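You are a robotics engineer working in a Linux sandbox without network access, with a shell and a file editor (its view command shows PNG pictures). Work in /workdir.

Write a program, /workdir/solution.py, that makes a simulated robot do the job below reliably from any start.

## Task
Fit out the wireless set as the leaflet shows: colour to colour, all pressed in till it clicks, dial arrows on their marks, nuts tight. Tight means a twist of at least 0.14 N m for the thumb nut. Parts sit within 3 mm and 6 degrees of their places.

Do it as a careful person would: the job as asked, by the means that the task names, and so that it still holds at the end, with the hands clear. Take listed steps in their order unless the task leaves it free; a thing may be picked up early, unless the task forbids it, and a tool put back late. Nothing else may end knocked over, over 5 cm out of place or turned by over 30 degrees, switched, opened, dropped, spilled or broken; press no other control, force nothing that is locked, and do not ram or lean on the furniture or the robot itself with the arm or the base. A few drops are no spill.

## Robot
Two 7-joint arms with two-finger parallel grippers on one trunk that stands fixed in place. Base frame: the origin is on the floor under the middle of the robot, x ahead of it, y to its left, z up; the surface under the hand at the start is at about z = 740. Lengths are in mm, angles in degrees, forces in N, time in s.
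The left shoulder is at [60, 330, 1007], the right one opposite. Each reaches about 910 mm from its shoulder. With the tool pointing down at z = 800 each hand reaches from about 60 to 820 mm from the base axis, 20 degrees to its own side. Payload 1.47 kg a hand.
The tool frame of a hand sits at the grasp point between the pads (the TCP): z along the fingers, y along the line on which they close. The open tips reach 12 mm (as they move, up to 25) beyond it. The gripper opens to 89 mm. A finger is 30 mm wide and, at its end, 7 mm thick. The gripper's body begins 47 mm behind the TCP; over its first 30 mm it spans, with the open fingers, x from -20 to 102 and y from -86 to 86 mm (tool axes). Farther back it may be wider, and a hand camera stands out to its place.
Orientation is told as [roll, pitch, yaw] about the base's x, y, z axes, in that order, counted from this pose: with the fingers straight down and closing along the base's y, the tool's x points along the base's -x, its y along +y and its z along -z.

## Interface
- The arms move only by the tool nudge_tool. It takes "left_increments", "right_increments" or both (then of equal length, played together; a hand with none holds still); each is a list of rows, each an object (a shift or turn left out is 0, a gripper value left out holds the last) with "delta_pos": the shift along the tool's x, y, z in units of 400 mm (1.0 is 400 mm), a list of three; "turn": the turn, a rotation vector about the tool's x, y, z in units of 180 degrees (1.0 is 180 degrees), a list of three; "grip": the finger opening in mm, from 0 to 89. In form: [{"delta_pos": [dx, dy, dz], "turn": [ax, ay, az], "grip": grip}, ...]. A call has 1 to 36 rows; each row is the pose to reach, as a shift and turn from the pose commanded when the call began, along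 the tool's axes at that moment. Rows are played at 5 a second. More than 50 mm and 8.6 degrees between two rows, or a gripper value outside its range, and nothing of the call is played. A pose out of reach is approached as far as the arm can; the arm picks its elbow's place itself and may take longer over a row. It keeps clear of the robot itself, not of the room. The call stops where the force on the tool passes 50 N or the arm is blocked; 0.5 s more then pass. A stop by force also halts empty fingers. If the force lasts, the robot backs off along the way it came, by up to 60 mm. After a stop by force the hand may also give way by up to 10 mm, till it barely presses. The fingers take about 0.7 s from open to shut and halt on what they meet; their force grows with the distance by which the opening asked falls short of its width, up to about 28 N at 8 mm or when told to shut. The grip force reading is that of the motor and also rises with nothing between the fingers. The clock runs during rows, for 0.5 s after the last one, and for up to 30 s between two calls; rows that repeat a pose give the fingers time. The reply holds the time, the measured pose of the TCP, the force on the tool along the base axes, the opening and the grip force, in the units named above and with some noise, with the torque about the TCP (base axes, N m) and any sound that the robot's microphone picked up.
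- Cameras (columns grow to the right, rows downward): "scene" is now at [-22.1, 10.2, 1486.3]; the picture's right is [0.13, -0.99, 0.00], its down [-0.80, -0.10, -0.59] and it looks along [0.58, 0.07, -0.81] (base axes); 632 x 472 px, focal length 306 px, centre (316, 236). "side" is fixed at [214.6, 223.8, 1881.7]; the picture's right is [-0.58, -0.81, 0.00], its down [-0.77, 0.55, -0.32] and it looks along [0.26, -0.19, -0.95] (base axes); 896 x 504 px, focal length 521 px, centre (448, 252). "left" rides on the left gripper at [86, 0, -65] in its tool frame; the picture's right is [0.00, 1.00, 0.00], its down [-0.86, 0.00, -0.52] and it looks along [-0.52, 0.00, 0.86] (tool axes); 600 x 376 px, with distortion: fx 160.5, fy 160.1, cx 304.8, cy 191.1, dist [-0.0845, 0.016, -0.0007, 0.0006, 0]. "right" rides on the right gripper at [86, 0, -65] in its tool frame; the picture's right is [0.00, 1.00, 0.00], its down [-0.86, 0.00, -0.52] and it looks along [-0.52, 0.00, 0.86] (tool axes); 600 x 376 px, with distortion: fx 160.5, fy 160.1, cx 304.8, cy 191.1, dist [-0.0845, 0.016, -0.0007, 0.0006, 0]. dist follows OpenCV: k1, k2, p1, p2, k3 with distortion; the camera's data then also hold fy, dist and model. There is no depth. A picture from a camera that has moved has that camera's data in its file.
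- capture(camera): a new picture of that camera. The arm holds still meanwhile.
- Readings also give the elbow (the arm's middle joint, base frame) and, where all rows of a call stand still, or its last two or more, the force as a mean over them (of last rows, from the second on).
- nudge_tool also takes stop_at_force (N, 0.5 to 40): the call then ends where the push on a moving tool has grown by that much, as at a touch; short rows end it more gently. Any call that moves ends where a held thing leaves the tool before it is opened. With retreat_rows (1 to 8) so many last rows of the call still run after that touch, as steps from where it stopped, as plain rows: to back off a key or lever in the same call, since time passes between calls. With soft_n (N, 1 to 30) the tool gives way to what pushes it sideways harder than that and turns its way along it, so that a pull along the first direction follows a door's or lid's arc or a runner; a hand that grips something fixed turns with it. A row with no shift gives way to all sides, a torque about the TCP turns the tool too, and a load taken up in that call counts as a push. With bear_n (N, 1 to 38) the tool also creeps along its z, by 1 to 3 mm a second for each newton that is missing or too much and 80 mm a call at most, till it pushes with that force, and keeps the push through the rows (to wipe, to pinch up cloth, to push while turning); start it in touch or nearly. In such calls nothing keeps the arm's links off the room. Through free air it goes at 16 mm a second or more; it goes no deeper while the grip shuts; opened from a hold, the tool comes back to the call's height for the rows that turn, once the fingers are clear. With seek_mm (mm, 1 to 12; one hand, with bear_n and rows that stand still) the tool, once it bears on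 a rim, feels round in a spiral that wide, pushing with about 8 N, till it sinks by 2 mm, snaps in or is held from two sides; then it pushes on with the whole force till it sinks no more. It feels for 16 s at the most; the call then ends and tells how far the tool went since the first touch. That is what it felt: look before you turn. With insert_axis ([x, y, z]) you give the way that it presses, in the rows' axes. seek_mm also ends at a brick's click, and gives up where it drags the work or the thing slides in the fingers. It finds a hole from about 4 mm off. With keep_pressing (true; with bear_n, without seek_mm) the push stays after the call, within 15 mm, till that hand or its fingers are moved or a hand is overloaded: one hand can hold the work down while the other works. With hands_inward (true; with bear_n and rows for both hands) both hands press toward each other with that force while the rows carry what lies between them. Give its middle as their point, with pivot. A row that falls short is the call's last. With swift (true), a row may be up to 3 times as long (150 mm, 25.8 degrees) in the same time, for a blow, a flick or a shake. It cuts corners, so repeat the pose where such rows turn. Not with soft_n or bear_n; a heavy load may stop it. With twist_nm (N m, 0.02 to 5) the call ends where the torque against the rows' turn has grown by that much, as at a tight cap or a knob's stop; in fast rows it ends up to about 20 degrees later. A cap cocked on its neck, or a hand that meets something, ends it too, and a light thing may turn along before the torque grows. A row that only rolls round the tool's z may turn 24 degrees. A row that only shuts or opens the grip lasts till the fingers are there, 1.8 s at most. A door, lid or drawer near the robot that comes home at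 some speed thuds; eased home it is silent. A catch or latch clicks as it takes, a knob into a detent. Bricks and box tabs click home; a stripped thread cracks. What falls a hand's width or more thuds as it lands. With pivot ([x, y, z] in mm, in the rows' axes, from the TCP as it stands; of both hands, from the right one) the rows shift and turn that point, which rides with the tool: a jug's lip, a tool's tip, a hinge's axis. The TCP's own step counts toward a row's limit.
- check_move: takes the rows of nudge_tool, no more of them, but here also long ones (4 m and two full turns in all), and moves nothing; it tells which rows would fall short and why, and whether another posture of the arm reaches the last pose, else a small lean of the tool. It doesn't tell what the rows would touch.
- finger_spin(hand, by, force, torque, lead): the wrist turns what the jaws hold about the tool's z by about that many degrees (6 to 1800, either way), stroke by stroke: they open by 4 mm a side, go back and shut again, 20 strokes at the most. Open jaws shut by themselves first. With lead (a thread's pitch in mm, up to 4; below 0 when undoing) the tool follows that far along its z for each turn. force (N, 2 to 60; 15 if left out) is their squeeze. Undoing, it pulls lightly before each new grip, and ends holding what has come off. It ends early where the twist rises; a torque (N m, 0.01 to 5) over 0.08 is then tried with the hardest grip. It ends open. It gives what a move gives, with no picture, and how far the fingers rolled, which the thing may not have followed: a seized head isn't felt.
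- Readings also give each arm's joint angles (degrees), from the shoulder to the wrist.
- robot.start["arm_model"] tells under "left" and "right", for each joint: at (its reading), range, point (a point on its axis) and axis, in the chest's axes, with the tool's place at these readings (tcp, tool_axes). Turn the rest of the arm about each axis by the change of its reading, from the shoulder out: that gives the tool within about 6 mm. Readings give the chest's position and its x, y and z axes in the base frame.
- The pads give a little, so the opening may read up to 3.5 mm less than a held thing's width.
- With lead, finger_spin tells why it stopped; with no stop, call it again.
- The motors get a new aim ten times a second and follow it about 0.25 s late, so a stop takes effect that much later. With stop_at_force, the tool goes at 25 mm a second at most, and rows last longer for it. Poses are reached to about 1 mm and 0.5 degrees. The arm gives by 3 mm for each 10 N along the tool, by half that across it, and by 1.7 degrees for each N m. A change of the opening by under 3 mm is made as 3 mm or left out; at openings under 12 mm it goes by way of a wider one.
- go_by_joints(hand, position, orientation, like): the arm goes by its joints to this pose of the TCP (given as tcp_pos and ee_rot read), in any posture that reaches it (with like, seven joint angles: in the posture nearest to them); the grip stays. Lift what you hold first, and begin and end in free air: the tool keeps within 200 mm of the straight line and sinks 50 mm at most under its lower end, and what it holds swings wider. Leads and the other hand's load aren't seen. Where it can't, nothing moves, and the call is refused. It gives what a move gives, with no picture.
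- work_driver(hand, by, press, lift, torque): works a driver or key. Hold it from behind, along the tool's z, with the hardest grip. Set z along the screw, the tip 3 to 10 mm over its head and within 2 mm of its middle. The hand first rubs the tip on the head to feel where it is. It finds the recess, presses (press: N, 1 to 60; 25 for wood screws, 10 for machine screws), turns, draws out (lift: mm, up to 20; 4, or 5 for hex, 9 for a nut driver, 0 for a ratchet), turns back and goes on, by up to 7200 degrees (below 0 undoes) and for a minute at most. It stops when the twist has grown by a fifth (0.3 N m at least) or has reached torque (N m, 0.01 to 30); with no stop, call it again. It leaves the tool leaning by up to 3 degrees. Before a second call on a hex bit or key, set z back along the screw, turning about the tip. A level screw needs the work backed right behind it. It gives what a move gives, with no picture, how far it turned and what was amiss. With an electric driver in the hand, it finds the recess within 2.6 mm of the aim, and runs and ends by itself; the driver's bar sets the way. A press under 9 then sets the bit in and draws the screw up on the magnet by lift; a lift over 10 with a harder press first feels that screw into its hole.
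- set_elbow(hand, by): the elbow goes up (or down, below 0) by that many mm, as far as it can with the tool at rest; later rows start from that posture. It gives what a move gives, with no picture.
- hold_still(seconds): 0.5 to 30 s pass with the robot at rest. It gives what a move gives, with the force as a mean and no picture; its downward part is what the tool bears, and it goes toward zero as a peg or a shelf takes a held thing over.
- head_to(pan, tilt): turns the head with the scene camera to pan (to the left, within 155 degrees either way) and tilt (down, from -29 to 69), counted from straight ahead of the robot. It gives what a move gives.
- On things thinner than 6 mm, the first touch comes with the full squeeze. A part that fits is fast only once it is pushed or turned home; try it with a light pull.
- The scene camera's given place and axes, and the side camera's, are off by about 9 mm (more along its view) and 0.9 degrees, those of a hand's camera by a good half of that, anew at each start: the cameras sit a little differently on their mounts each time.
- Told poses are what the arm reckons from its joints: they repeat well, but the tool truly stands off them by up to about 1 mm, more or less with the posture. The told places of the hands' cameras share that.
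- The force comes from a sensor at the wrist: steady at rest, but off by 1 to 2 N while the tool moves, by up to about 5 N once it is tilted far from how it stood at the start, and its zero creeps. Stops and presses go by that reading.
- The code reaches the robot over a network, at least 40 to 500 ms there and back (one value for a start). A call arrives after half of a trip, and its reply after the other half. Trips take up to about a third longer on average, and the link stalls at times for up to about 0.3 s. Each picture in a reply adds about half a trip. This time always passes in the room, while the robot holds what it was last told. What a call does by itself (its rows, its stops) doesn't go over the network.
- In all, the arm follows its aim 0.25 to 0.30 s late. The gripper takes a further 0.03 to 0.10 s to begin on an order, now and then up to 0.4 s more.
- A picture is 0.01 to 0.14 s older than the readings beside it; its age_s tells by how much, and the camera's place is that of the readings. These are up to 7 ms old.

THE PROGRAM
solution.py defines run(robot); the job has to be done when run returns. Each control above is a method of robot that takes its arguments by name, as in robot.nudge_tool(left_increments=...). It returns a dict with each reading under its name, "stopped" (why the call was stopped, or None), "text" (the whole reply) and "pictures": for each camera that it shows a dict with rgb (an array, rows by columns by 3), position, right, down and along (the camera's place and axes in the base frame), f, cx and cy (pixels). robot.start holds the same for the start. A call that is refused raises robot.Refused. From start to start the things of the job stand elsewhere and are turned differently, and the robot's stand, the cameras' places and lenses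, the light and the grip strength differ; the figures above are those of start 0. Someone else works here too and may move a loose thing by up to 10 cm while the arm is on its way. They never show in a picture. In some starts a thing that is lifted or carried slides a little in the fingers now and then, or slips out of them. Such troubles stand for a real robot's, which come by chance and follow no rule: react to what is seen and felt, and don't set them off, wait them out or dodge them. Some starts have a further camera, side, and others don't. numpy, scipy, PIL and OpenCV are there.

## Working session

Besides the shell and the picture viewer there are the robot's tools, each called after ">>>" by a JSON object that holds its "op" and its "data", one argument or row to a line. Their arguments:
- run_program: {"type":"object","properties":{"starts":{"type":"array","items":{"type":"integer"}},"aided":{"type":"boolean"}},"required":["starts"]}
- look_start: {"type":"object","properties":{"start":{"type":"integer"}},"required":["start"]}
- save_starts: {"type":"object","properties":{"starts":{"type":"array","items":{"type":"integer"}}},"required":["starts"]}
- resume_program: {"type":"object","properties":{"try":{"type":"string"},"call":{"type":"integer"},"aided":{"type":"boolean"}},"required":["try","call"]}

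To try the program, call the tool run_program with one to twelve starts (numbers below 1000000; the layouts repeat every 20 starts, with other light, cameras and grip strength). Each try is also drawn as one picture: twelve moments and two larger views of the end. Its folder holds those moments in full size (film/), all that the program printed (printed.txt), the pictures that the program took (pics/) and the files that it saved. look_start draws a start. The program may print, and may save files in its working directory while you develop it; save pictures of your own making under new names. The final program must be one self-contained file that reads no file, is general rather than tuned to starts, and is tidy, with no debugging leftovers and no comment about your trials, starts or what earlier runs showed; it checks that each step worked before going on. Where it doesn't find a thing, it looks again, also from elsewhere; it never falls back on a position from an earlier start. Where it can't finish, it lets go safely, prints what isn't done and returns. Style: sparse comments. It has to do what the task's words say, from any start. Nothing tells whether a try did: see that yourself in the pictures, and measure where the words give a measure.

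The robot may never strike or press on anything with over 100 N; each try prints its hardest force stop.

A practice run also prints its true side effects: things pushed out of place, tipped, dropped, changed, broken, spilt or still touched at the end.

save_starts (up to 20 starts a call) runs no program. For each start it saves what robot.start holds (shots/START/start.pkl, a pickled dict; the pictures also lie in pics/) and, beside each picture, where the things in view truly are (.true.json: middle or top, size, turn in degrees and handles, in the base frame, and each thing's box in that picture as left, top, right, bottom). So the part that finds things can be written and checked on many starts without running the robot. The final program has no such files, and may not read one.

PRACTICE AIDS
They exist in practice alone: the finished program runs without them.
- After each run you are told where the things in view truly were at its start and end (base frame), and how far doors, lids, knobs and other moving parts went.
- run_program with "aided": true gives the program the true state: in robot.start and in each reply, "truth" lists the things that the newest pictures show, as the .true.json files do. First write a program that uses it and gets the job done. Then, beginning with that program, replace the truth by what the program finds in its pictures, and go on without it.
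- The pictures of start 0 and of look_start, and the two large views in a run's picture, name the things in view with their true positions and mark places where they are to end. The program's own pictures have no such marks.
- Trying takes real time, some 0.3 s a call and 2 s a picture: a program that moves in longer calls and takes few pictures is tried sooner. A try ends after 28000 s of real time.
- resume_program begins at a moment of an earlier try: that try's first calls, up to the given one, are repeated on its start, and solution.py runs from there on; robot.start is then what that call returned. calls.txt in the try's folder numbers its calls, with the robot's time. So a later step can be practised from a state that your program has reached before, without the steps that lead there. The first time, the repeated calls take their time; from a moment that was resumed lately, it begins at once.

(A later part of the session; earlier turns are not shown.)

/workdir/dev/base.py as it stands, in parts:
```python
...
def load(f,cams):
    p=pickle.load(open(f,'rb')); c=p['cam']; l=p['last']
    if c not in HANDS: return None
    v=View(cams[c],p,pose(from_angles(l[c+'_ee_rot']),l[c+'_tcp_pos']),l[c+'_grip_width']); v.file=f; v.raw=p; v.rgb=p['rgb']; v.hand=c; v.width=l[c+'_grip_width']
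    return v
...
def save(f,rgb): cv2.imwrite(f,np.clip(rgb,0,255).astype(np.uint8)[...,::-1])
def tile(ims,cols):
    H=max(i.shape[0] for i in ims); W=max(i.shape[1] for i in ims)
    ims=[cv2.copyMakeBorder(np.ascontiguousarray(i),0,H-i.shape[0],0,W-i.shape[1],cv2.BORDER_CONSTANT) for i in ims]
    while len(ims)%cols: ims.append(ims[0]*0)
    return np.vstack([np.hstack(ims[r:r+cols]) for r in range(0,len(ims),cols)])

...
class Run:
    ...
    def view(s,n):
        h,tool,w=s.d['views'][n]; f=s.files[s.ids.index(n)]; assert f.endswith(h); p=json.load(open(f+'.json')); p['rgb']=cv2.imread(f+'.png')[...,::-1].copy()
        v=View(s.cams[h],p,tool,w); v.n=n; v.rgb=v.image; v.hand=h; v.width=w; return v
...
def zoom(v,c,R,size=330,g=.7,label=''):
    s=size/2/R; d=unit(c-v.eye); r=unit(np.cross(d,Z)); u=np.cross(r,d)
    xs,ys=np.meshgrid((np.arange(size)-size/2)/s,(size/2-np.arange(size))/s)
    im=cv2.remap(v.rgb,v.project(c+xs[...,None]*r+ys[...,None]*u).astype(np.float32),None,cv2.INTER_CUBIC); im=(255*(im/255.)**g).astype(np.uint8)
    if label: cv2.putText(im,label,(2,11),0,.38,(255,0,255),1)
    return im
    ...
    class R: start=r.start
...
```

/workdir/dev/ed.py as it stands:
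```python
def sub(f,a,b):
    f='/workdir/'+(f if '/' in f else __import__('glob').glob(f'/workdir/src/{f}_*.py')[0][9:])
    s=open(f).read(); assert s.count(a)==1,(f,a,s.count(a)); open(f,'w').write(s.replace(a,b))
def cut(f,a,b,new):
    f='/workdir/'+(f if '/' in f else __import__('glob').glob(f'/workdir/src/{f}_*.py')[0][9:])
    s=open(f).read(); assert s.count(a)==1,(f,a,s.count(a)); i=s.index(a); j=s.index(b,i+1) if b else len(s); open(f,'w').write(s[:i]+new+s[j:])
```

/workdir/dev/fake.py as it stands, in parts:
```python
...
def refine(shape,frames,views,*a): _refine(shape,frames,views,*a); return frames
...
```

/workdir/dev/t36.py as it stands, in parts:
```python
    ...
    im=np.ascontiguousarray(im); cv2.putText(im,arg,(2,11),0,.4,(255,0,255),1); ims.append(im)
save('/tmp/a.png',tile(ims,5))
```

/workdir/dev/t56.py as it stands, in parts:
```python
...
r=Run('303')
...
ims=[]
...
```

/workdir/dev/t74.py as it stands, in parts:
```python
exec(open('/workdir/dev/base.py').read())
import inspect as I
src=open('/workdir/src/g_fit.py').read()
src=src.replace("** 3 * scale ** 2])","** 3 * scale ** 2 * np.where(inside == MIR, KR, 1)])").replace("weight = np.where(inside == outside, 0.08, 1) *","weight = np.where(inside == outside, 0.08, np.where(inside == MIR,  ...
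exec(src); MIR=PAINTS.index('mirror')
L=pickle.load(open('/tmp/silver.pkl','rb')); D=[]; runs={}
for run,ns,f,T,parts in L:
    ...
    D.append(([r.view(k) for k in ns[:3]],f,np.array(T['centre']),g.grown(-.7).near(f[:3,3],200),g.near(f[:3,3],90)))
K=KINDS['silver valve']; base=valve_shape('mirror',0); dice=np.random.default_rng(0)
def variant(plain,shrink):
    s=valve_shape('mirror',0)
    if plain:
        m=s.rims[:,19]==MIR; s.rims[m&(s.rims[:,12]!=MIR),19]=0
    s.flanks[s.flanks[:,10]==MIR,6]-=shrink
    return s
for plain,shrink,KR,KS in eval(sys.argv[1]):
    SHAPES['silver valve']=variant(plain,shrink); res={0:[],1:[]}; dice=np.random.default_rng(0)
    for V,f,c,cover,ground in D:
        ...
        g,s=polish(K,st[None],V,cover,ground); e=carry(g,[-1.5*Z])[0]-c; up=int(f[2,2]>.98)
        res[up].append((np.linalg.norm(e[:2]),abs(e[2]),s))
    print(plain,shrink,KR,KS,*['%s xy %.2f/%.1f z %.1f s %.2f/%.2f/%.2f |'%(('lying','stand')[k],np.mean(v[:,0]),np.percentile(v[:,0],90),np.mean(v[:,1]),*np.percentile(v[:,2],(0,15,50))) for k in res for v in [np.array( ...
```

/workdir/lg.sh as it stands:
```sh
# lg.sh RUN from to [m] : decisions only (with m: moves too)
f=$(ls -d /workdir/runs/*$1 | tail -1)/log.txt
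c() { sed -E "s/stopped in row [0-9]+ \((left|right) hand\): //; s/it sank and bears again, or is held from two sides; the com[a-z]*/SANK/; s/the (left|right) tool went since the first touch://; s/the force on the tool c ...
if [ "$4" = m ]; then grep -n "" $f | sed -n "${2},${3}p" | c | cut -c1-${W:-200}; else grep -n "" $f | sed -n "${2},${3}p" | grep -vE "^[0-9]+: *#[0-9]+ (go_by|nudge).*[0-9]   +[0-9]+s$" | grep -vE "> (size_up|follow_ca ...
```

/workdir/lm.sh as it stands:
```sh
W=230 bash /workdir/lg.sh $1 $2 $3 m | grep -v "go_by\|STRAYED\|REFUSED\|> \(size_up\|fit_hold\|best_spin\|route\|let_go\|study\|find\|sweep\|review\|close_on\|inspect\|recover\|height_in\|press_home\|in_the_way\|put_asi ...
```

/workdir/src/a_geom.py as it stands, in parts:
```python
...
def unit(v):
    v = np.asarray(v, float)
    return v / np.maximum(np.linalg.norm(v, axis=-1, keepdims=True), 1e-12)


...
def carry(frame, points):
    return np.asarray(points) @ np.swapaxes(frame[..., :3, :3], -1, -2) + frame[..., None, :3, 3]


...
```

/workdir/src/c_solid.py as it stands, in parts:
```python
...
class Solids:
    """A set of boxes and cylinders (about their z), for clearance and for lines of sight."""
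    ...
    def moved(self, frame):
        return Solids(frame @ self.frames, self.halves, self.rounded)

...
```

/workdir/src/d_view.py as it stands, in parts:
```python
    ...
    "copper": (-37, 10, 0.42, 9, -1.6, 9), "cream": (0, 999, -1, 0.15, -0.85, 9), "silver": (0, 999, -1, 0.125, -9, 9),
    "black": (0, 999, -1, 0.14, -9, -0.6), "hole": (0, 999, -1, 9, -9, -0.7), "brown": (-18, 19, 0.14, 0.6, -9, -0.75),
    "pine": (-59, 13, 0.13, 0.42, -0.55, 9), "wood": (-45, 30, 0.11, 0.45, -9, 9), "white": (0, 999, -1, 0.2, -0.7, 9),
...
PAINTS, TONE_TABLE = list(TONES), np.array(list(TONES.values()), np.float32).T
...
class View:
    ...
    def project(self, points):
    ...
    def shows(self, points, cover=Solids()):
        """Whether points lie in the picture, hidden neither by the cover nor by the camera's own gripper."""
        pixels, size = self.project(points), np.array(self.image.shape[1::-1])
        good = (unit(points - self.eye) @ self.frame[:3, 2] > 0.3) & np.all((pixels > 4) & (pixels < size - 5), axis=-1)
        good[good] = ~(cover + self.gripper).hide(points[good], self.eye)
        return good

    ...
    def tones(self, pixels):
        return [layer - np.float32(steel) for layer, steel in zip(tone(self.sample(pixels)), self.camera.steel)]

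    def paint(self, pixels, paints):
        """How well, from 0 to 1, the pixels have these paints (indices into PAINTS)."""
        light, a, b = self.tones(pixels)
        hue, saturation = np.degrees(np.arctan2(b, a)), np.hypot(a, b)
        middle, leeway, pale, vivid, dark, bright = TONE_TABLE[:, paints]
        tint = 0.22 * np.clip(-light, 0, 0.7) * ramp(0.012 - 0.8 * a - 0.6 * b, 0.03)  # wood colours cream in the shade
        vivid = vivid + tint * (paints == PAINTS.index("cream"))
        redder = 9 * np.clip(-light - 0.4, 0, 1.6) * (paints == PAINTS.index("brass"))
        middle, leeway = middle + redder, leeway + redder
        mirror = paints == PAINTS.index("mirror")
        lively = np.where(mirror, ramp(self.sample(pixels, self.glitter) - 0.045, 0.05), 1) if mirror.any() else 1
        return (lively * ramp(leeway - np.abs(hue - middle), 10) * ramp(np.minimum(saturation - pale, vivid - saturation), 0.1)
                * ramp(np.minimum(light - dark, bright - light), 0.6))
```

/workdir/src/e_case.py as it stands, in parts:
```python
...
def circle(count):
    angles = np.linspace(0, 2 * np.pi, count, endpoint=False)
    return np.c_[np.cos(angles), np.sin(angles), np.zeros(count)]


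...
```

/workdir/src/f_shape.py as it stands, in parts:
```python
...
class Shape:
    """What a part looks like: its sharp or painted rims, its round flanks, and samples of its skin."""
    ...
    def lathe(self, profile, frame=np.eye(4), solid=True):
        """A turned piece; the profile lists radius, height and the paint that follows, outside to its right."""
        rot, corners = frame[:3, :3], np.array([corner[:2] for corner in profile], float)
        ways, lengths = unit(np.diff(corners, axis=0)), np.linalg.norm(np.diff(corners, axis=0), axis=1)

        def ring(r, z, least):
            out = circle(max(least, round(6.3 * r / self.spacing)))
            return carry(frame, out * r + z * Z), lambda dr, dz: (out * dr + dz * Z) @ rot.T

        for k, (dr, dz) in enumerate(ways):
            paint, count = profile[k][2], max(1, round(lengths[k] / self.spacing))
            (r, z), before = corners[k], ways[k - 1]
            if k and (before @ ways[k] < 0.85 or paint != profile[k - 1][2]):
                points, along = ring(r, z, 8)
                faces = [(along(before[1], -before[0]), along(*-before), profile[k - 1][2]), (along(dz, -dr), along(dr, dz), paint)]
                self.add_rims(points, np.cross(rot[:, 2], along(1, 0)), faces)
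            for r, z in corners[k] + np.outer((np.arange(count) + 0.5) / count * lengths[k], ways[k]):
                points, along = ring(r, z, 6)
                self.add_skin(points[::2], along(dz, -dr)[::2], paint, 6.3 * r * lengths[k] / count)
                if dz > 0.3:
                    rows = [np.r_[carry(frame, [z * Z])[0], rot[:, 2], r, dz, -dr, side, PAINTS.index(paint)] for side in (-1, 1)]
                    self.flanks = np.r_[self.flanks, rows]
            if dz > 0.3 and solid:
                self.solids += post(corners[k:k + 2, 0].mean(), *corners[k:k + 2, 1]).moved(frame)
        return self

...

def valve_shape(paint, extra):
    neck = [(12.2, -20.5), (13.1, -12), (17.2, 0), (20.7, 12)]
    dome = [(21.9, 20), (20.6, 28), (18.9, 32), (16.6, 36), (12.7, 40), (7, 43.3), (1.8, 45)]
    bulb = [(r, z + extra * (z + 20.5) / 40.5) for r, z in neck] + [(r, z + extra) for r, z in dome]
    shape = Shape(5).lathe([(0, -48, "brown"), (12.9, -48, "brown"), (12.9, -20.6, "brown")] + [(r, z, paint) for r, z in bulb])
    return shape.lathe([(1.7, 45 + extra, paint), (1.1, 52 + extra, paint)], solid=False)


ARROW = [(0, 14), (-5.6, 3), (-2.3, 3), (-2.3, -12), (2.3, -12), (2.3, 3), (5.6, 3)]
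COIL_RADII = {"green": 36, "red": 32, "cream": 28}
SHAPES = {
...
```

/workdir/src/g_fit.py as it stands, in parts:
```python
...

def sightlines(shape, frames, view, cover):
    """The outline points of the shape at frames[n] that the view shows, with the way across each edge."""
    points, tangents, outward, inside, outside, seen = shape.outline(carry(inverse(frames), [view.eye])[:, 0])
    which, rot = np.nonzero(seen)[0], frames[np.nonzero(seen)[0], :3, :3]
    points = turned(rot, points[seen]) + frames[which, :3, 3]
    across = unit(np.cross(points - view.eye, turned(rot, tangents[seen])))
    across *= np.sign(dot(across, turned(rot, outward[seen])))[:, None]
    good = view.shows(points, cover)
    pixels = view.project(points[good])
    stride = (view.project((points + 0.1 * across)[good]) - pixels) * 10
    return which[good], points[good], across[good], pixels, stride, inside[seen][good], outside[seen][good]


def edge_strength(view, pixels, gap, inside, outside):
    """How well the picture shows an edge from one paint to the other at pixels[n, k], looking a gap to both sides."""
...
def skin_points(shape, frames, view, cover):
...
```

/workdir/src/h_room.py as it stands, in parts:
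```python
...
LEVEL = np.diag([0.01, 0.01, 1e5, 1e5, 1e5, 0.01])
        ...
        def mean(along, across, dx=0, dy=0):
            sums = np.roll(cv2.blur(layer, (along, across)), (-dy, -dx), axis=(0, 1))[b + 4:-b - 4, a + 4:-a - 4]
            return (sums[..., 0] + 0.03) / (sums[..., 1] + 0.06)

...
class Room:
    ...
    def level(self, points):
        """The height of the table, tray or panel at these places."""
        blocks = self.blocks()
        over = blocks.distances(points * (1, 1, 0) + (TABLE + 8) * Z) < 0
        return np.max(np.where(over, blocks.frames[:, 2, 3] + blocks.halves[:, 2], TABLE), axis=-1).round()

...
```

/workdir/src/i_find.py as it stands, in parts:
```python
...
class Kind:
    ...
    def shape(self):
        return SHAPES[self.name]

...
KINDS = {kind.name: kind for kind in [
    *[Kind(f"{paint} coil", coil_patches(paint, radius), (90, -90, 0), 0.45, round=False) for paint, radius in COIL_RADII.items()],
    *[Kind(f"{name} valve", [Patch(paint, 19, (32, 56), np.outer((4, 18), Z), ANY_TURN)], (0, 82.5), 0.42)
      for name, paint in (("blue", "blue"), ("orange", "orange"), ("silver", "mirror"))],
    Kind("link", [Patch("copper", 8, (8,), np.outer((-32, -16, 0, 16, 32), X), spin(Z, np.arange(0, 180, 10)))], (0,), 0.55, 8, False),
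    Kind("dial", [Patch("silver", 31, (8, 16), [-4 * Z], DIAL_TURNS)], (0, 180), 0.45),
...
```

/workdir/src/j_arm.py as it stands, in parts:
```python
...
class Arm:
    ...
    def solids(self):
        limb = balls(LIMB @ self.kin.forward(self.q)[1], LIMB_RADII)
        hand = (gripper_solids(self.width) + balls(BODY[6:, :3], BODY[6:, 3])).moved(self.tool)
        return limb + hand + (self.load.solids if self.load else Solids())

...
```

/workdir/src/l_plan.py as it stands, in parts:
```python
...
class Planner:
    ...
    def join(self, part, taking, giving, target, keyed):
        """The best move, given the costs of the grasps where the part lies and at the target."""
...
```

```bash
cd /workdir && python - <<'EOF'
s=open('dev/t74.py').read()
s=s.replace("def variant(plain,shrink):\n    s=valve_shape('mirror',0)","def variant(plain,top,R=12.9):\n    shrink=0; exec(open('/workdir/src/f_shape.py').read().split('def valve_shape')[1].split('ARROW')[0].join(['def vs','']).replace('(12.9, -20.6,','(12.9, %f,'%top).replace('(12.2, -20.5)','(12.2, %f)'%(top+.1)).replace('12.9',str(R)),globals()); s=vs('mirror',0)")
s=s.replace("for plain,shrink,KR,KS in","for plain,shrink,KR,KS,R in").replace("variant(plain,shrink);","variant(plain,shrink,R);").replace("print(plain,shrink,KR,KS,","print(plain,shrink,KR,KS,R,")
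s=s.replace("res[up].append((np.linalg.norm(e[:2]),abs(e[2]),s))","res[up].append((np.linalg.norm(e[:2]),abs(e[2]),s,e@g[:3,2]))").replace("z %.1f s","ax %.1f s").replace("np.mean(v[:,1])","np.mean(v[:,3])")
open('dev/t74.py','w').write(s)
EOF
python dev/t74.py "[(1,-19,.3,.3,12.9),(1,-17.5,.3,.3,12.9),(1,-16,.3,.3,12.9),(1,-17.5,.3,.3,13.4),(1,-17.5,.3,.3,12.4),(1,-17.5,.3,1,12.9),(1,-17.5,1,1,12.9)]"
cat > dev/t72.py <<'EOF'
exec(open('/workdir/dev/base.py').read())
K=KINDS['silver valve']; L=pickle.load(open('/tmp/silver.pkl','rb')); ims=[]
for i in map(int,sys.argv[1:]):
    run,ns,f,T,_=L[i]; r=Run(run)
    for k in ns[:3]:
        v=r.view(k); g=refine(K.shape,f[None],[v],(3,2,1.5),stiffness=LEVEL)[0]; c=carry(g,[-32*Z])[0]; im=zoom(v,c,25,300)
        w,p,a,pix,st,ins,outs=sightlines(K.shape,g[None],v,Solids()); con,m=edge_strength(v,pix[:,None],unit(st)[:,None]*1.3,ins,outs)
        d=unit(c-v.eye); rr=unit(np.cross(d,Z)); u=np.cross(rr,d); P=v.eye+(p-v.eye)*((c-v.eye)@d/((p-v.eye)@d))[:,None]
        for q,mm in zip(P,m[:,0]): cv2.circle(im,(int(150+6*(q-c)@rr),int(150-6*(q-c)@u)),2,(int(255*(1-mm)),int(255*mm),0),-1)
        ims.append(im)
save('/tmp/a.png',tile(ims,3))
EOF
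python dev/t72.py 4 12
```

```text
1 -19 0.3 0.3 12.9 lying xy 1.71/2.1 ax 0.8 s 0.33/0.36/0.45 | stand xy 1.50/2.0 ax 0.5 s 0.25/0.27/0.30 |
1 -17.5 0.3 0.3 12.9 lying xy 1.51/2.2 ax 0.2 s 0.31/0.34/0.44 | stand xy 1.63/2.4 ax 0.5 s 0.25/0.27/0.29 |
1 -16 0.3 0.3 12.9 lying xy 1.86/2.8 ax -0.1 s 0.30/0.33/0.41 | stand xy 1.83/4.3 ax 0.5 s 0.25/0.26/0.29 |
1 -17.5 0.3 0.3 13.4 lying xy 1.61/2.2 ax 0.4 s 0.31/0.32/0.41 | stand xy 1.65/3.3 ax 0.5 s 0.24/0.27/0.29 |
1 -17.5 0.3 0.3 12.4 lying xy 1.50/2.6 ax 0.2 s 0.31/0.36/0.43 | stand xy 1.64/2.7 ax 0.5 s 0.25/0.27/0.29 |
1 -17.5 0.3 1 12.9 lying xy 1.51/2.2 ax 0.2 s 0.33/0.34/0.42 | stand xy 1.63/2.4 ax 0.5 s 0.29/0.31/0.34 |
1 -17.5 1 1 12.9 lying xy 1.68/2.6 ax 0.2 s 0.33/0.34/0.42 | stand xy 1.67/2.0 ax 0.5 s 0.28/0.31/0.33 |
```

View /tmp/a.png

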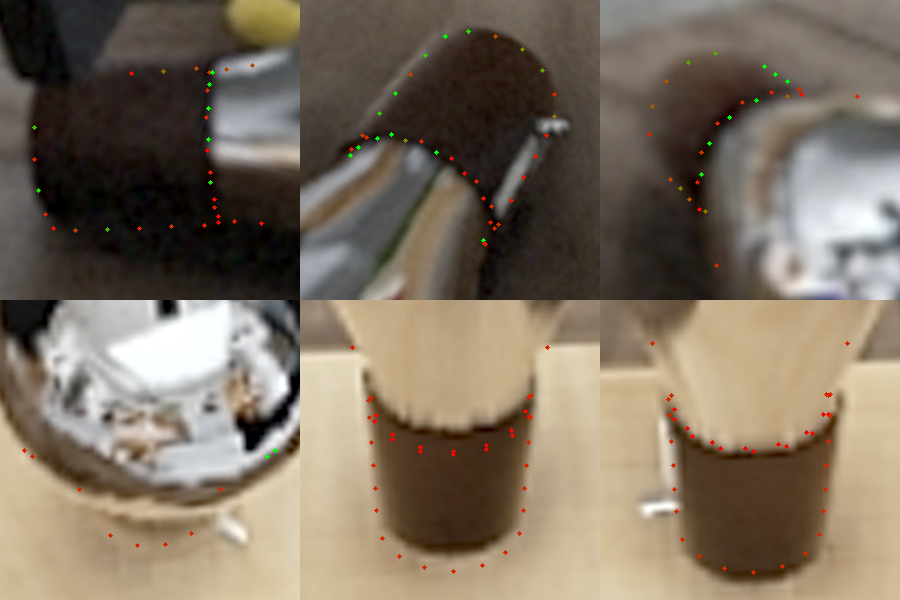

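```bash
cd /workdir && cat > dev/t75.py <<'EOF'
exec(open('/workdir/dev/base.py').read())
K=KINDS['silver valve']; L=pickle.load(open('/tmp/silver.pkl','rb')); runs={}; R={}
for run,ns,f,T,_ in L:
    r=runs.get(run) or Run(run); runs={run:r}
    for k in ns[:3]:
        v=r.view(k); w,pix,p,wt=skin_points(K.shape,f[None],v,Solids()); m=p==PAINTS.index('brown')
        if m.sum()<6: continue
        l,a,b=v.tones(pix[m]); key=(int(f[2,2]>.98),int(r.room.level(f[:3,3])))
        R.setdefault(key,[]).append((np.median(l),np.median(np.degrees(np.arctan2(b,a))),np.median(np.hypot(a,b))))
        ring=f[:3,3]*(1,1,0)+circle(12)*45+key[1]*Z; ring=ring[v.shows(ring,K.shape.solids.moved(f))]
        if len(ring)>3:
            l,a,b=v.tones(v.project(ring)); R.setdefault(('ground',key[1]),[]).append((np.median(l),np.median(np.degrees(np.arctan2(b,a))),np.median(np.hypot(a,b))))
np.set_printoptions(precision=2,suppress=True)
for k,v in R.items(): print(k,len(v),*np.percentile(v,(3,15,50,85,97),axis=0).T)
EOF
python dev/t75.py
```

```text
(0, 756) 29 [-1.78 -1.41 -1.28 -0.65 -0.47] [-47.86 -37.66 -24.96 -15.11  -3.15] [0.15 0.21 0.29 0.39 0.45]
('ground', 756) 136 [-0.6  -0.23  0.04  0.21  0.33] [-64.07 -61.72 -57.83 -54.15 -50.33] [0.1  0.19 0.24 0.31 0.33]
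(1, 756) 107 [-2.06 -1.85 -1.55 -1.17 -0.89] [-55.26 -52.13 -48.16 -42.11 -38.5 ] [0.36 0.44 0.51 0.56 0.6 ]
(0, 740) 26 [-1.94 -1.76 -1.28 -0.91 -0.61] [-37.38 -30.03 -23.73 -12.63   0.84] [0.08 0.19 0.3  0.36 0.39]
('ground', 740) 28 [-1.52 -1.21 -0.85 -0.48 -0.09] [-58.33 -53.98 -44.8  -39.54   6.55] [0.17 0.2  0.23 0.28 0.39]
(1, 740) 3 [-2.28 -2.27 -2.25 -2.08 -2.03] [-32.78 -32.25 -30.71 -21.54 -18.4 ] [0.37 0.38 0.41 0.51 0.54]
```

```bash
cd /workdir && python - <<'EOF'
exec(open('/workdir/dev/ed.py').read())
sub('d','"brown": (-18, 19, 0.14, 0.6, -9, -0.75)','"brown": (-18, 19, 0.14, 0.65, -9, -0.75)')
sub('d','''        middle, leeway = middle + redder, leeway + redder
''','''        yellower = 60 * np.clip(saturation - 0.27, 0, 0.22) * (paints == PAINTS.index("brown"))
        middle, leeway = middle + redder - yellower, leeway + redder + yellower
''')
EOF
python dev/t74.py "[(0,-20.6,1,1,12.9),(1,-20.6,1,1,12.9),(1,-20.6,.3,.3,12.9),(1,-19,.3,.3,12.9),(1,-19,1,1,12.9),(1,-19,.3,1,12.9),(0,-19,.3,.3,12.9),(1,-18,.3,.3,12.9),(1,-19,.3,.3,13.3)]"
```

```text
0 -20.6 1 1 12.9 lying xy 2.20/3.1 ax 1.5 s 0.41/0.42/0.48 | stand xy 1.26/1.7 ax 0.5 s 0.37/0.47/0.51 |
1 -20.6 1 1 12.9 lying xy 1.95/2.9 ax 1.3 s 0.40/0.41/0.47 | stand xy 1.12/1.7 ax 0.5 s 0.44/0.51/0.55 |
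1 -20.6 0.3 0.3 12.9 lying xy 1.89/2.8 ax 1.4 s 0.41/0.42/0.50 | stand xy 1.05/1.6 ax 0.5 s 0.46/0.53/0.58 |
1 -19 0.3 0.3 12.9 lying xy 1.52/2.3 ax 0.8 s 0.42/0.45/0.51 | stand xy 0.97/1.5 ax 0.5 s 0.49/0.55/0.59 |
1 -19 1 1 12.9 lying xy 1.60/2.2 ax 0.9 s 0.41/0.43/0.49 | stand xy 1.03/1.5 ax 0.5 s 0.47/0.52/0.56 |
1 -19 0.3 1 12.9 lying xy 1.52/2.3 ax 0.8 s 0.40/0.44/0.49 | stand xy 0.97/1.5 ax 0.5 s 0.48/0.52/0.56 |
0 -19 0.3 0.3 12.9 lying xy 1.52/2.3 ax 0.9 s 0.42/0.45/0.51 | stand xy 1.04/1.5 ax 0.5 s 0.41/0.50/0.53 |
1 -18 0.3 0.3 12.9 lying xy 1.31/2.0 ax 0.5 s 0.41/0.45/0.51 | stand xy 0.96/1.5 ax 0.5 s 0.49/0.54/0.58 |
1 -19 0.3 0.3 13.3 lying xy 1.44/2.2 ax 0.9 s 0.41/0.48/0.52 | stand xy 1.02/1.5 ax 0.5 s 0.48/0.51/0.58 |
```

```bash
cd /workdir && python - <<'EOF'
exec(open('/workdir/dev/ed.py').read())
sub('f','''or paint != profile[k - 1][2]):''','''or paint != profile[k - 1][2] != "none"):''')
cut('f','def valve_shape','ARROW =','''def valve_shape(paint, extra):
    neck = [(13.1, -12), (17.2, 0), (20.7, 12)]
    dome = [(21.9, 20), (20.6, 28), (18.9, 32), (16.6, 36), (12.7, 40), (7, 43.3), (1.8, 45)]
    bulb = [(r, z + extra * (z + 20.5) / 40.5, paint) for r, z in neck] + [(r, z + extra, paint) for r, z in dome]
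    top, collar = (-18.2, "none") if paint == "mirror" else (-20.6, paint)  # a mirror makes the base look longer
    shape = Shape(5).lathe([(0, -48, "brown"), (12.9, -48, "brown"), (12.9, top, "brown"), (12.2, top + 0.1, collar)] + bulb)
    return shape.lathe([(1.7, 45 + extra, paint), (1.1, 52 + extra, paint)], solid=False)


''')
sub('g','''def sightlines(''','''EDGE_WORTH = np.array([{"mirror": 0.3, "none": 0.3}.get(paint, 1) for paint in PAINTS])


def sightlines(''')
sub('g',"** 3 * scale ** 2])","** 3 * scale ** 2 * EDGE_WORTH[inside]])")
sub('g',"np.where(inside == outside, 0.08, 1) *","np.where(inside == outside, 0.08, EDGE_WORTH[inside]) *")
s=open('dev/t74.py').read()
a=s.index("import inspect"); b=s.index("L=pickle")
s=s[:a]+s[b:]
s=s.replace("SHAPES['silver valve']=variant(plain,shrink,R); ","")
open('dev/t74.py','w').write(s)
EOF
python dev/t74.py "[(1,-18,.3,.3,12.9)]"; cat all27.sh; cat dev/t27.py
```

```text
1 -18 0.3 0.3 12.9 lying xy 1.34/2.0 ax 0.6 s 0.42/0.46/0.52 | stand xy 0.96/1.5 ax 0.5 s 0.49/0.54/0.59 |
export OMP_NUM_THREADS=1
(python dev/t27.py 0 1 2 3 4 5 6 7 8 9 > /tmp/a.txt 2>&1 & python dev/t27.py 10 11 12 13 14 15 16 17 18 19 > /tmp/b.txt 2>&1; wait; cat /tmp/a.txt /tmp/b.txt | tr -d "'")
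exec(open('dev/base.py').read())
ORDER=['link','nut','nut','cartridge','knob','knob','dial','dial','red plug','yellow plug','blue plug','green coil','red coil','cream coil','silver valve','blue valve','silver valve','orange valve']
for n in map(int,sys.argv[1:]):
    V,F,T=dataset(n,('over','cal','low')); t0=time.time(); low=[v for v in V if 'low' in v.file]
    if os.path.exists(f'ds/R{n}.pkl'): room=pickle.load(open(f'ds/R{n}.pkl','rb'))
    else:
        room=Room(F,np.array([find_tray(V[:4],F,e) for e in (-1,1)])); room.measure(V[:4]+low); pickle.dump(room,open(f'ds/R{n}.pkl','wb'))
    room.measure_back(V[:4]+low,Solids()); t1=time.time(); parts=[Part(KINDS[k]) for k in ORDER]
    find_parts(parts,[],low,room,np.array([room.near,room.right,0]),np.array([room.far+70,room.left,TRAY+1])); t2=time.time()
    room.measure_back(V[:4]+low,union(p.solids for p in parts))
    if "HOLDERS" in globals(): room.holders=union(HOLDERS[p.kind.name].moved(levelled(p.kind,p.frame)) for p in parts if p.frame is not None and p.kind.name in HOLDERS)
    pickle.dump((room,[(p.kind.name,p.frame,p.score) for p in parts]),open(f'ds/found{n}.pkl','wb'))
    fits=pickle.load(open(f'ds/fit{n}.pkl','rb')); out=[f'-{p.kind.name}' for p in parts if p.frame is None]
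    for k,f,t in fits:
        c=[p for p in parts if p.kind.name==k and p.frame is not None]
        if not c: continue
        p=min(c,key=lambda p:np.linalg.norm(p.frame[:3,3]-f[:3,3])); e=np.linalg.norm(p.frame[:3,3]-f[:3,3]); tilt=angle_between(p.frame[:3,2],Z)
        a=angle_between(p.frame[:3,2],f[:3,2]); a=min(a,180-a) if k in('link','cartridge') else a
        if e>2 or a>6: out.append(f'{k} e{e:.0f} a{a:.0f} t{tilt:.0f}/{t["tilt"]} s{p.score:.2f}')
    print(n,'%.0f %.0f'%(t1-t0,t2-t1),out,'low',[(p.kind.name,round(float(p.score),2)) for p in parts if 0<p.score<p.kind.sure*.9],flush=True)
```

```bash
cd /workdir && mkdir -p /tmp/oldfound && cp ds/found*.pkl /tmp/oldfound/ && (bash all27.sh > /tmp/all27.txt 2>&1 &) ; sleep 1; cat src/h_room.py | sed -n 1,130p | grep -v '^$' | sed -n '1,200p' | cut -c1-170 | grep -n "def \|^[A-Z]"; cat dev/fake.py
```

```text
2:LEVEL = np.diag([0.01, 0.01, 1e5, 1e5, 1e5, 0.01])
3:TRAY_SHAPE, RACK_SHAPE = Shape(20).block((-160, 160), (-95, 95), (-16, 0), "pine"), Shape(6)
6:def blend(views, points, read, cover, reach=1e4, wanted=None):
21:def painted(*paints):
23:def corners_of(solids):
26:def leaning_wall(x, right, left):
29:def find_tray(views, case, end, step=5):
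31:    def pale(view, pixels):
38:        def mean(along, across, dx=0, dy=0):
50:    def __init__(self, case, trays=()):
55:    def blocks(self):
57:    def spread(self):
59:    def ground(self):
62:    def fittings(self):
64:    def walls(self):
68:    def level(self, points):
73:    def inside(self, points, by=0.0):
75:    def measure(self, views, step=3):
84:        def edge(places, share, start, way):
90:    def measure_back(self, views, cover, step=3):
# kinematic dry run with perception stubbed: python dev/fake.py N
exec(open('/workdir/dev/base.py').read())
n=int(sys.argv[1]); os.makedirs(f'/tmp/fake{n}',exist_ok=True); os.chdir(f'/tmp/fake{n}')
exec(open('/workdir/dev/trace.py').read()); SUBSETS=None; exec(compile(open('/workdir/dev/wrap.py').read(),'/workdir/dev/wrap.py','exec'))
ROOM,FOUND=pickle.load(open(f'/workdir/ds/found{n}.pkl','rb'))
class Fake:
    class Refused(Exception): pass
    def __init__(s):
        s.start=pickle.load(open(f'/workdir/shots/{n}/start.pkl','rb')); s.st={k:v for k,v in s.start.items() if k.startswith(HANDS)}; s.t=0
        s.K={h:Kinematics(s.start['arm_model'][h],pose(np.array(s.start['chest axes']).T,s.start['chest position'])) for h in HANDS}
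        s.T={h:pose(from_angles(s.st[h+'_ee_rot']),s.st[h+'_tcp_pos']) for h in HANDS}
    def put(s,h,T,q=None):
        q0=np.array(s.st[h+'_joint angles']) if q is None else np.array(q); _,Q,_=s.K[h].postures(T[None],.5)
        d=np.abs(Q-q0).max(1) if len(Q) else [999]
        if np.min(d)>30: log('FAKE UNREACHED',fr(T),np.min(d)); return False
        s.T[h]=T; s.st[h+'_joint angles']=Q[d.argmin()].tolist(); s.st[h+'_tcp_pos']=T[:3,3].tolist(); s.st[h+'_ee_rot']=to_angles(T[:3,:3]); return True
    def reply(s,text='',stopped=None): return dict(s.st,time=s.t,text=text,stopped=stopped)
    def nudge_tool(s,**kw):
        for h in HANDS:
            rows=kw.get(h+'_increments')
            if not rows: continue
            assert len(rows)<=36,len(rows); T0=s.T[h]; s.t+=len(rows)*.2+.5
            for r in rows:
                if not s.put(h,T0@twist(np.r_[np.array(r.get('delta_pos',[0,0,0]))*400,np.array(r.get('turn',[0,0,0]))*180])): break
                if 'grip' in r: s.st[h+'_grip_width']=r['grip'] if r['grip']>0 or len(rows)>1 else WANT[0]
            if 'bear_n' in kw:
                s.t+=14; s.put(h,shifted(s.T[h],-WANT[1]*Z)); return s.reply('heard: snap' if WANT[2] else '')
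        return s.reply()
    def go_by_joints(s,hand,position,orientation,like):
        s.t+=np.abs(np.array(like)-s.st[hand+'_joint angles']).max()/55+1.2; s.put(hand,pose(from_angles(orientation),position),like); return s.reply()
    def finger_spin(s,hand,**k): s.t+=140; s.put(hand,shifted(s.T[hand],-4*Z)); return s.reply('','torque')
    def capture(s,camera):
        C=s.T[camera]@CAMERA; return dict(text='',pictures={camera:dict(s.start['pictures'][camera],position=C[:3,3],right=C[:3,0],down=C[:3,1],along=C[:3,2])})
WANT=[0,0,0]
_c=Handler.close_on
def close_on(self,part,grip,*a): WANT[0]=grip.width-1; return _c(self,part,grip,*a)
Handler.close_on=close_on
_i=Fitter.insert
def insert(self,arm,seat,target): WANT[1]=seat.entry+3; WANT[2]=seat.kind.name not in('link','nut','knob'); return _i(self,arm,seat,target)
Fitter.insert=insert
spot_case=lambda v:(ROOM.case,.4); find_tray=lambda v,c,e:ROOM.trays[(e+1)//2]; balance=lambda *a:None
calibrate=lambda v,c,*a:(c,np.ones(50,bool)); tune=lambda v,g,c:g[0]
def measure(self,v): self.near,self.right,self.left,self.far,self.extras=ROOM.near,ROOM.right,ROOM.left,ROOM.far,ROOM.extras
def measure_back(self,v,c): self.back=union(leaning_wall(f[0,3]-h[0]+3,f[1,3]-h[1]+3,f[1,3]+h[1]-3) for f,h in zip(ROOM.back.frames,ROOM.back.halves))
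Room.measure,Room.measure_back=measure,measure_back
def find_parts(parts,*a):
    for p in parts:
        for i,(k,f,s) in enumerate(FOUND):
            if k==p.kind.name: p.frame,p.score=f,s; del FOUND[i]; break
_refine=refine
def refine(shape,frames,views,*a): _refine(shape,frames,views,*a); return frames
match=lambda k,f,*a:np.full(len(f),.6); polish=lambda k,f,*a:(f[0],.6); fit_at=lambda k,p,pl,*a:(pose(),0); best_spin=lambda k,f,*a:(f,.6)
run(Fake())
```

```bash
cd /workdir && for r in 411 414 407; do f=runs/012_start$r/log.txt; n=$(grep -n "> insert.*cartridge" $f | head -1 | cut -d: -f1); grep "< route.*" $f | sed -n 4p | cut -c1-170; C=150 bash lm.sh $r $n $((n+22)) | grep -v "fit_hold\|follow" | sed 's/it sank and bears again, or is held from two si[a-z]*/SANK/' ; done
```

```text
 < route move 2.1 ['grip left w22 [ 0.  -0.  19.4] z[   0    0 -100] x-87'] -> [651.3  20.6 839.2] z[  0   0 100] x-3 SEAT cpu 0.2
312: > insert left <cartridge [534.3 -224.9 820.4] z[-19 -98 0] x-169 s=0.63 > seat cartridge arr(24, 4, 4)
315:  #263 l t=710 [651.7 171.5 878.3] [0 30 90] g 12.0
320:  #265 l t=711 [651.1 171.3 868.4] [0 30 90] g 12.0
321:  #266 l t=723 [648.9 171.4 853.4] [-3 32 89] g 12.0 {bear_n: 12, seek_mm: 3}  SANK [ [-1.1, 0.3, -2.3]]
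322:  #267 l t=728 [649.1 171.7 850.2] [-3 32 88] F [-3.7 0.3 2.9] g 12.0 {saf: 35}  FORCE asked;  
323:  #268 l t=729 [649.9 170.9 877 ] [-3 32 88] g 12.0
325:  #270 l t=732 [650.9 172 877.5] [-0 30 90] g 12.0
 < route move 7.1 ['grip left w22 [-3.2 -2.4 24.4] z[   0    0 -100] x-143'] -> [657.3  12.4 839.2] z[  0   0 100] x173 SEAT cpu 0.1
399: > insert left <cartridge [564 -191 820.5] z[-1 -100 0] x-102 s=0.67 > seat cartridge arr(24, 4, 4)
402:  #335 l t=891 [656.4 163.5 877.8] [0 -30 -90] g 11.9
415:  #345 l t=911 [656 166.3 864.4] [-0 -31 -90] g 11.9
416:  #346 l t=920 [654.9 166 854.6] [2 -31 -91] g 11.9 {bear_n: 12, seek_mm: 3}  SANK [ [-0.9, -0.1, -0.6]]
417:  #347 l t=922 [654.9 166.1 873.2] [2 -31 -91] g 11.9
418:  ~ there is no room for the hand
419: ! insert TROUBLE there is no room for the hand
420:! advance TROUBLE there is no room for the hand
 < route move 7.2 ['grip right w12 [22.5  0.  13. ] z[-87   0 -50] x0'] -> [500.6 208.2 828. ] z[   0 -100    0] x0 SEAT cpu 0.7
391: > insert right <cartridge [382.2 -145.6 820.5] z[2 100 0] x179 s=0.55 > seat cartridge arr(24, 4, 4)
394:  #357 r t=872 [500.8 195.2 877.5] [0 30 -90] g 12.0
399:  #359 r t=873 [500.5 194.8 868.1] [0 30 -90] g 12.0
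400:  #360 r t=883 [499.9 195.3 852.9] [0 30 -90] g 12.0 {bear_n: 12, seek_mm: 3}  SANK [ [-0.1, 0.2, -2.0]]
401:  #361 r t=887 [499.7 195.5 850.1] [1 30 -90] F [-0.6 0.9 0 ] g 12.0 {saf: 35}  FORCE asked; 
402:  #362 r t=889 [500 194.3 877.1] [0 30 -90] g 12.0
404:  #364 r t=891 [500.9 194.7 877.2] [0 30 -90] g 12.0
412:   #370 l t=898 [508.8 188.2 975.1] [9 -14 -146] F [-1.1 14.7 12.4] g 87.6
```

```bash
cd /workdir && grep -h REFUSED runs/012*/log.txt | sed 's/^ *//; s/\[.*//; s/[0-9]\+/N/g' | sort | uniq -c | sort -rn | head; grep -h -A1 REFUSED runs/012*/log.txt | grep -c "nudge"; grep -h -A1 REFUSED runs/012*/log.txt | grep "nudge" | grep -v "F \[ *-\?0\.[0-9]* *-\?0\.[0-9]* *-\?0\.[0-9]* *\]" | cut -c1-170 | head -20; cat /tmp/all27.txt
```

```text
    323 REFUSED go_by_joints it found no way there; nothing moved 
169
  #559 nudge r t=1226 [ 735.2 -287.8 1084.8] [-31. -59.  45.] F [ 0.6 -0.6  1.9] g 34.4    4s
   #898 nudge l t=1841 [520.6  67.  998.4] [  -2.  -30. -156.] F [21.8 17.  -3.9] g 88.7    2s
   #900 nudge l t=1844 [ 520.    59.5 1009.7] [  -0.  -30. -158.] F [ 1.   1.4 -0.4] g 88.7  row 3 (left): the force on the tool passed its limit at 50 N (the read ['left
   #1876 nudge l t=3339 [507.8  26.7 905. ] [-20.  -3.  54.] F [-0.3  1.4 -1.2] g 88.7  row 10 (right): the force on the tool passed its limit at 51 N (the re ['stops so 
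   #2060 nudge r t=3685 [ 429.2 -168.8  950.5] [  0. -18.  90.] F [0.3 1.  1.6] g 88.3   ['stops so far: 2, the hardest at 51 N'] 10s
   #608 nudge l t=1374 [558.2 109.4 880.5] [  1. -40. -90.] F [-1.4  8.1  4.1] g 88.8    5s
  #794 nudge l t=1679 [ 600.6  -54.5 1024.1] [-63.  11.  35.] F [ 0.   0.3 -1.4] g 64.0    3s
   #1458 nudge r t=2759 [ 525.2 -264.2  891.1] [ -2.  -1. 178.] F [  3.3 -29.    0.2] g 85.2   ['right hand out of reach, approached as far as the arm can: row 6 (row 6: 
   #1462 nudge r t=2762 [ 549.6 -263.2  907.8] [ -6.   6. 160.] F [-0.2 -1.2  1.6] g 88.4    4s
   #266 nudge r t=442 [659.7 -23.  895.4] [ -1. -25.  89.] F [  0.4 -25.5  10.5] g 88.7    2s
   #1849 nudge r t=3716 [619.2   0.  916.9] [ -1. -34.  70.] F [-2.2 -1.  -2.8] g 88.7    8s
   #1852 nudge r t=3719 [617.4 -21.3 925. ] [  3. -34.  90.] F [-4.4 -5.5 -7.3] g 88.4    8s
   #1855 nudge r t=3721 [610.7 -35.2 934.2] [  5. -36. 101.] F [ -1.2  -8.6 -10.9] g 88.4    10s
   #1858 nudge r t=3724 [604.7 -42.6 938.6] [  7. -37. 106.] F [  7.6 -12.5 -14.6] g 88.7    9s
   #1861 nudge r t=3726 [601.5 -45.2 941.6] [  7. -38. 109.] F [ 17.8 -18.8 -17.3] g 88.7    10s
   #1864 nudge r t=3729 [597.9 -46.1 942.6] [  7. -38. 111.] F [ 25.3 -24.4 -19.3] g 89.2    5s
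   #1867 nudge r t=3732 [595.3 -47.1 942.2] [  7. -39. 111.] F [-0.1  0.1 -2.6] g 88.7  row 5 (right): the arm was blocked (hand on the other arm) ['stops so far: 1'] 4s
   #1905 nudge r t=3831 [ 649.8 -271.  1039.3] [-27. -46.  42.] F [-2.8  0.  -1. ] g 88.7   ['right hand out of reach, approached as far as the arm can: row 14 (row 14: t
   #1907 nudge r t=3832 [ 649.8 -271.1 1039.3] [-27. -46.  42.] F [-2.7  0.  -1.2] g 88.7   ['right hand out of reach, approached as far as the arm can: row 1 (row 1: the
   #1909 nudge r t=3834 [ 649.8 -271.1 1039.3] [-27. -46.  42.] F [-2.6  0.  -1.1] g 88.7   ['right hand out of reach, approached as far as the arm can: row 1 (row 1: the
```

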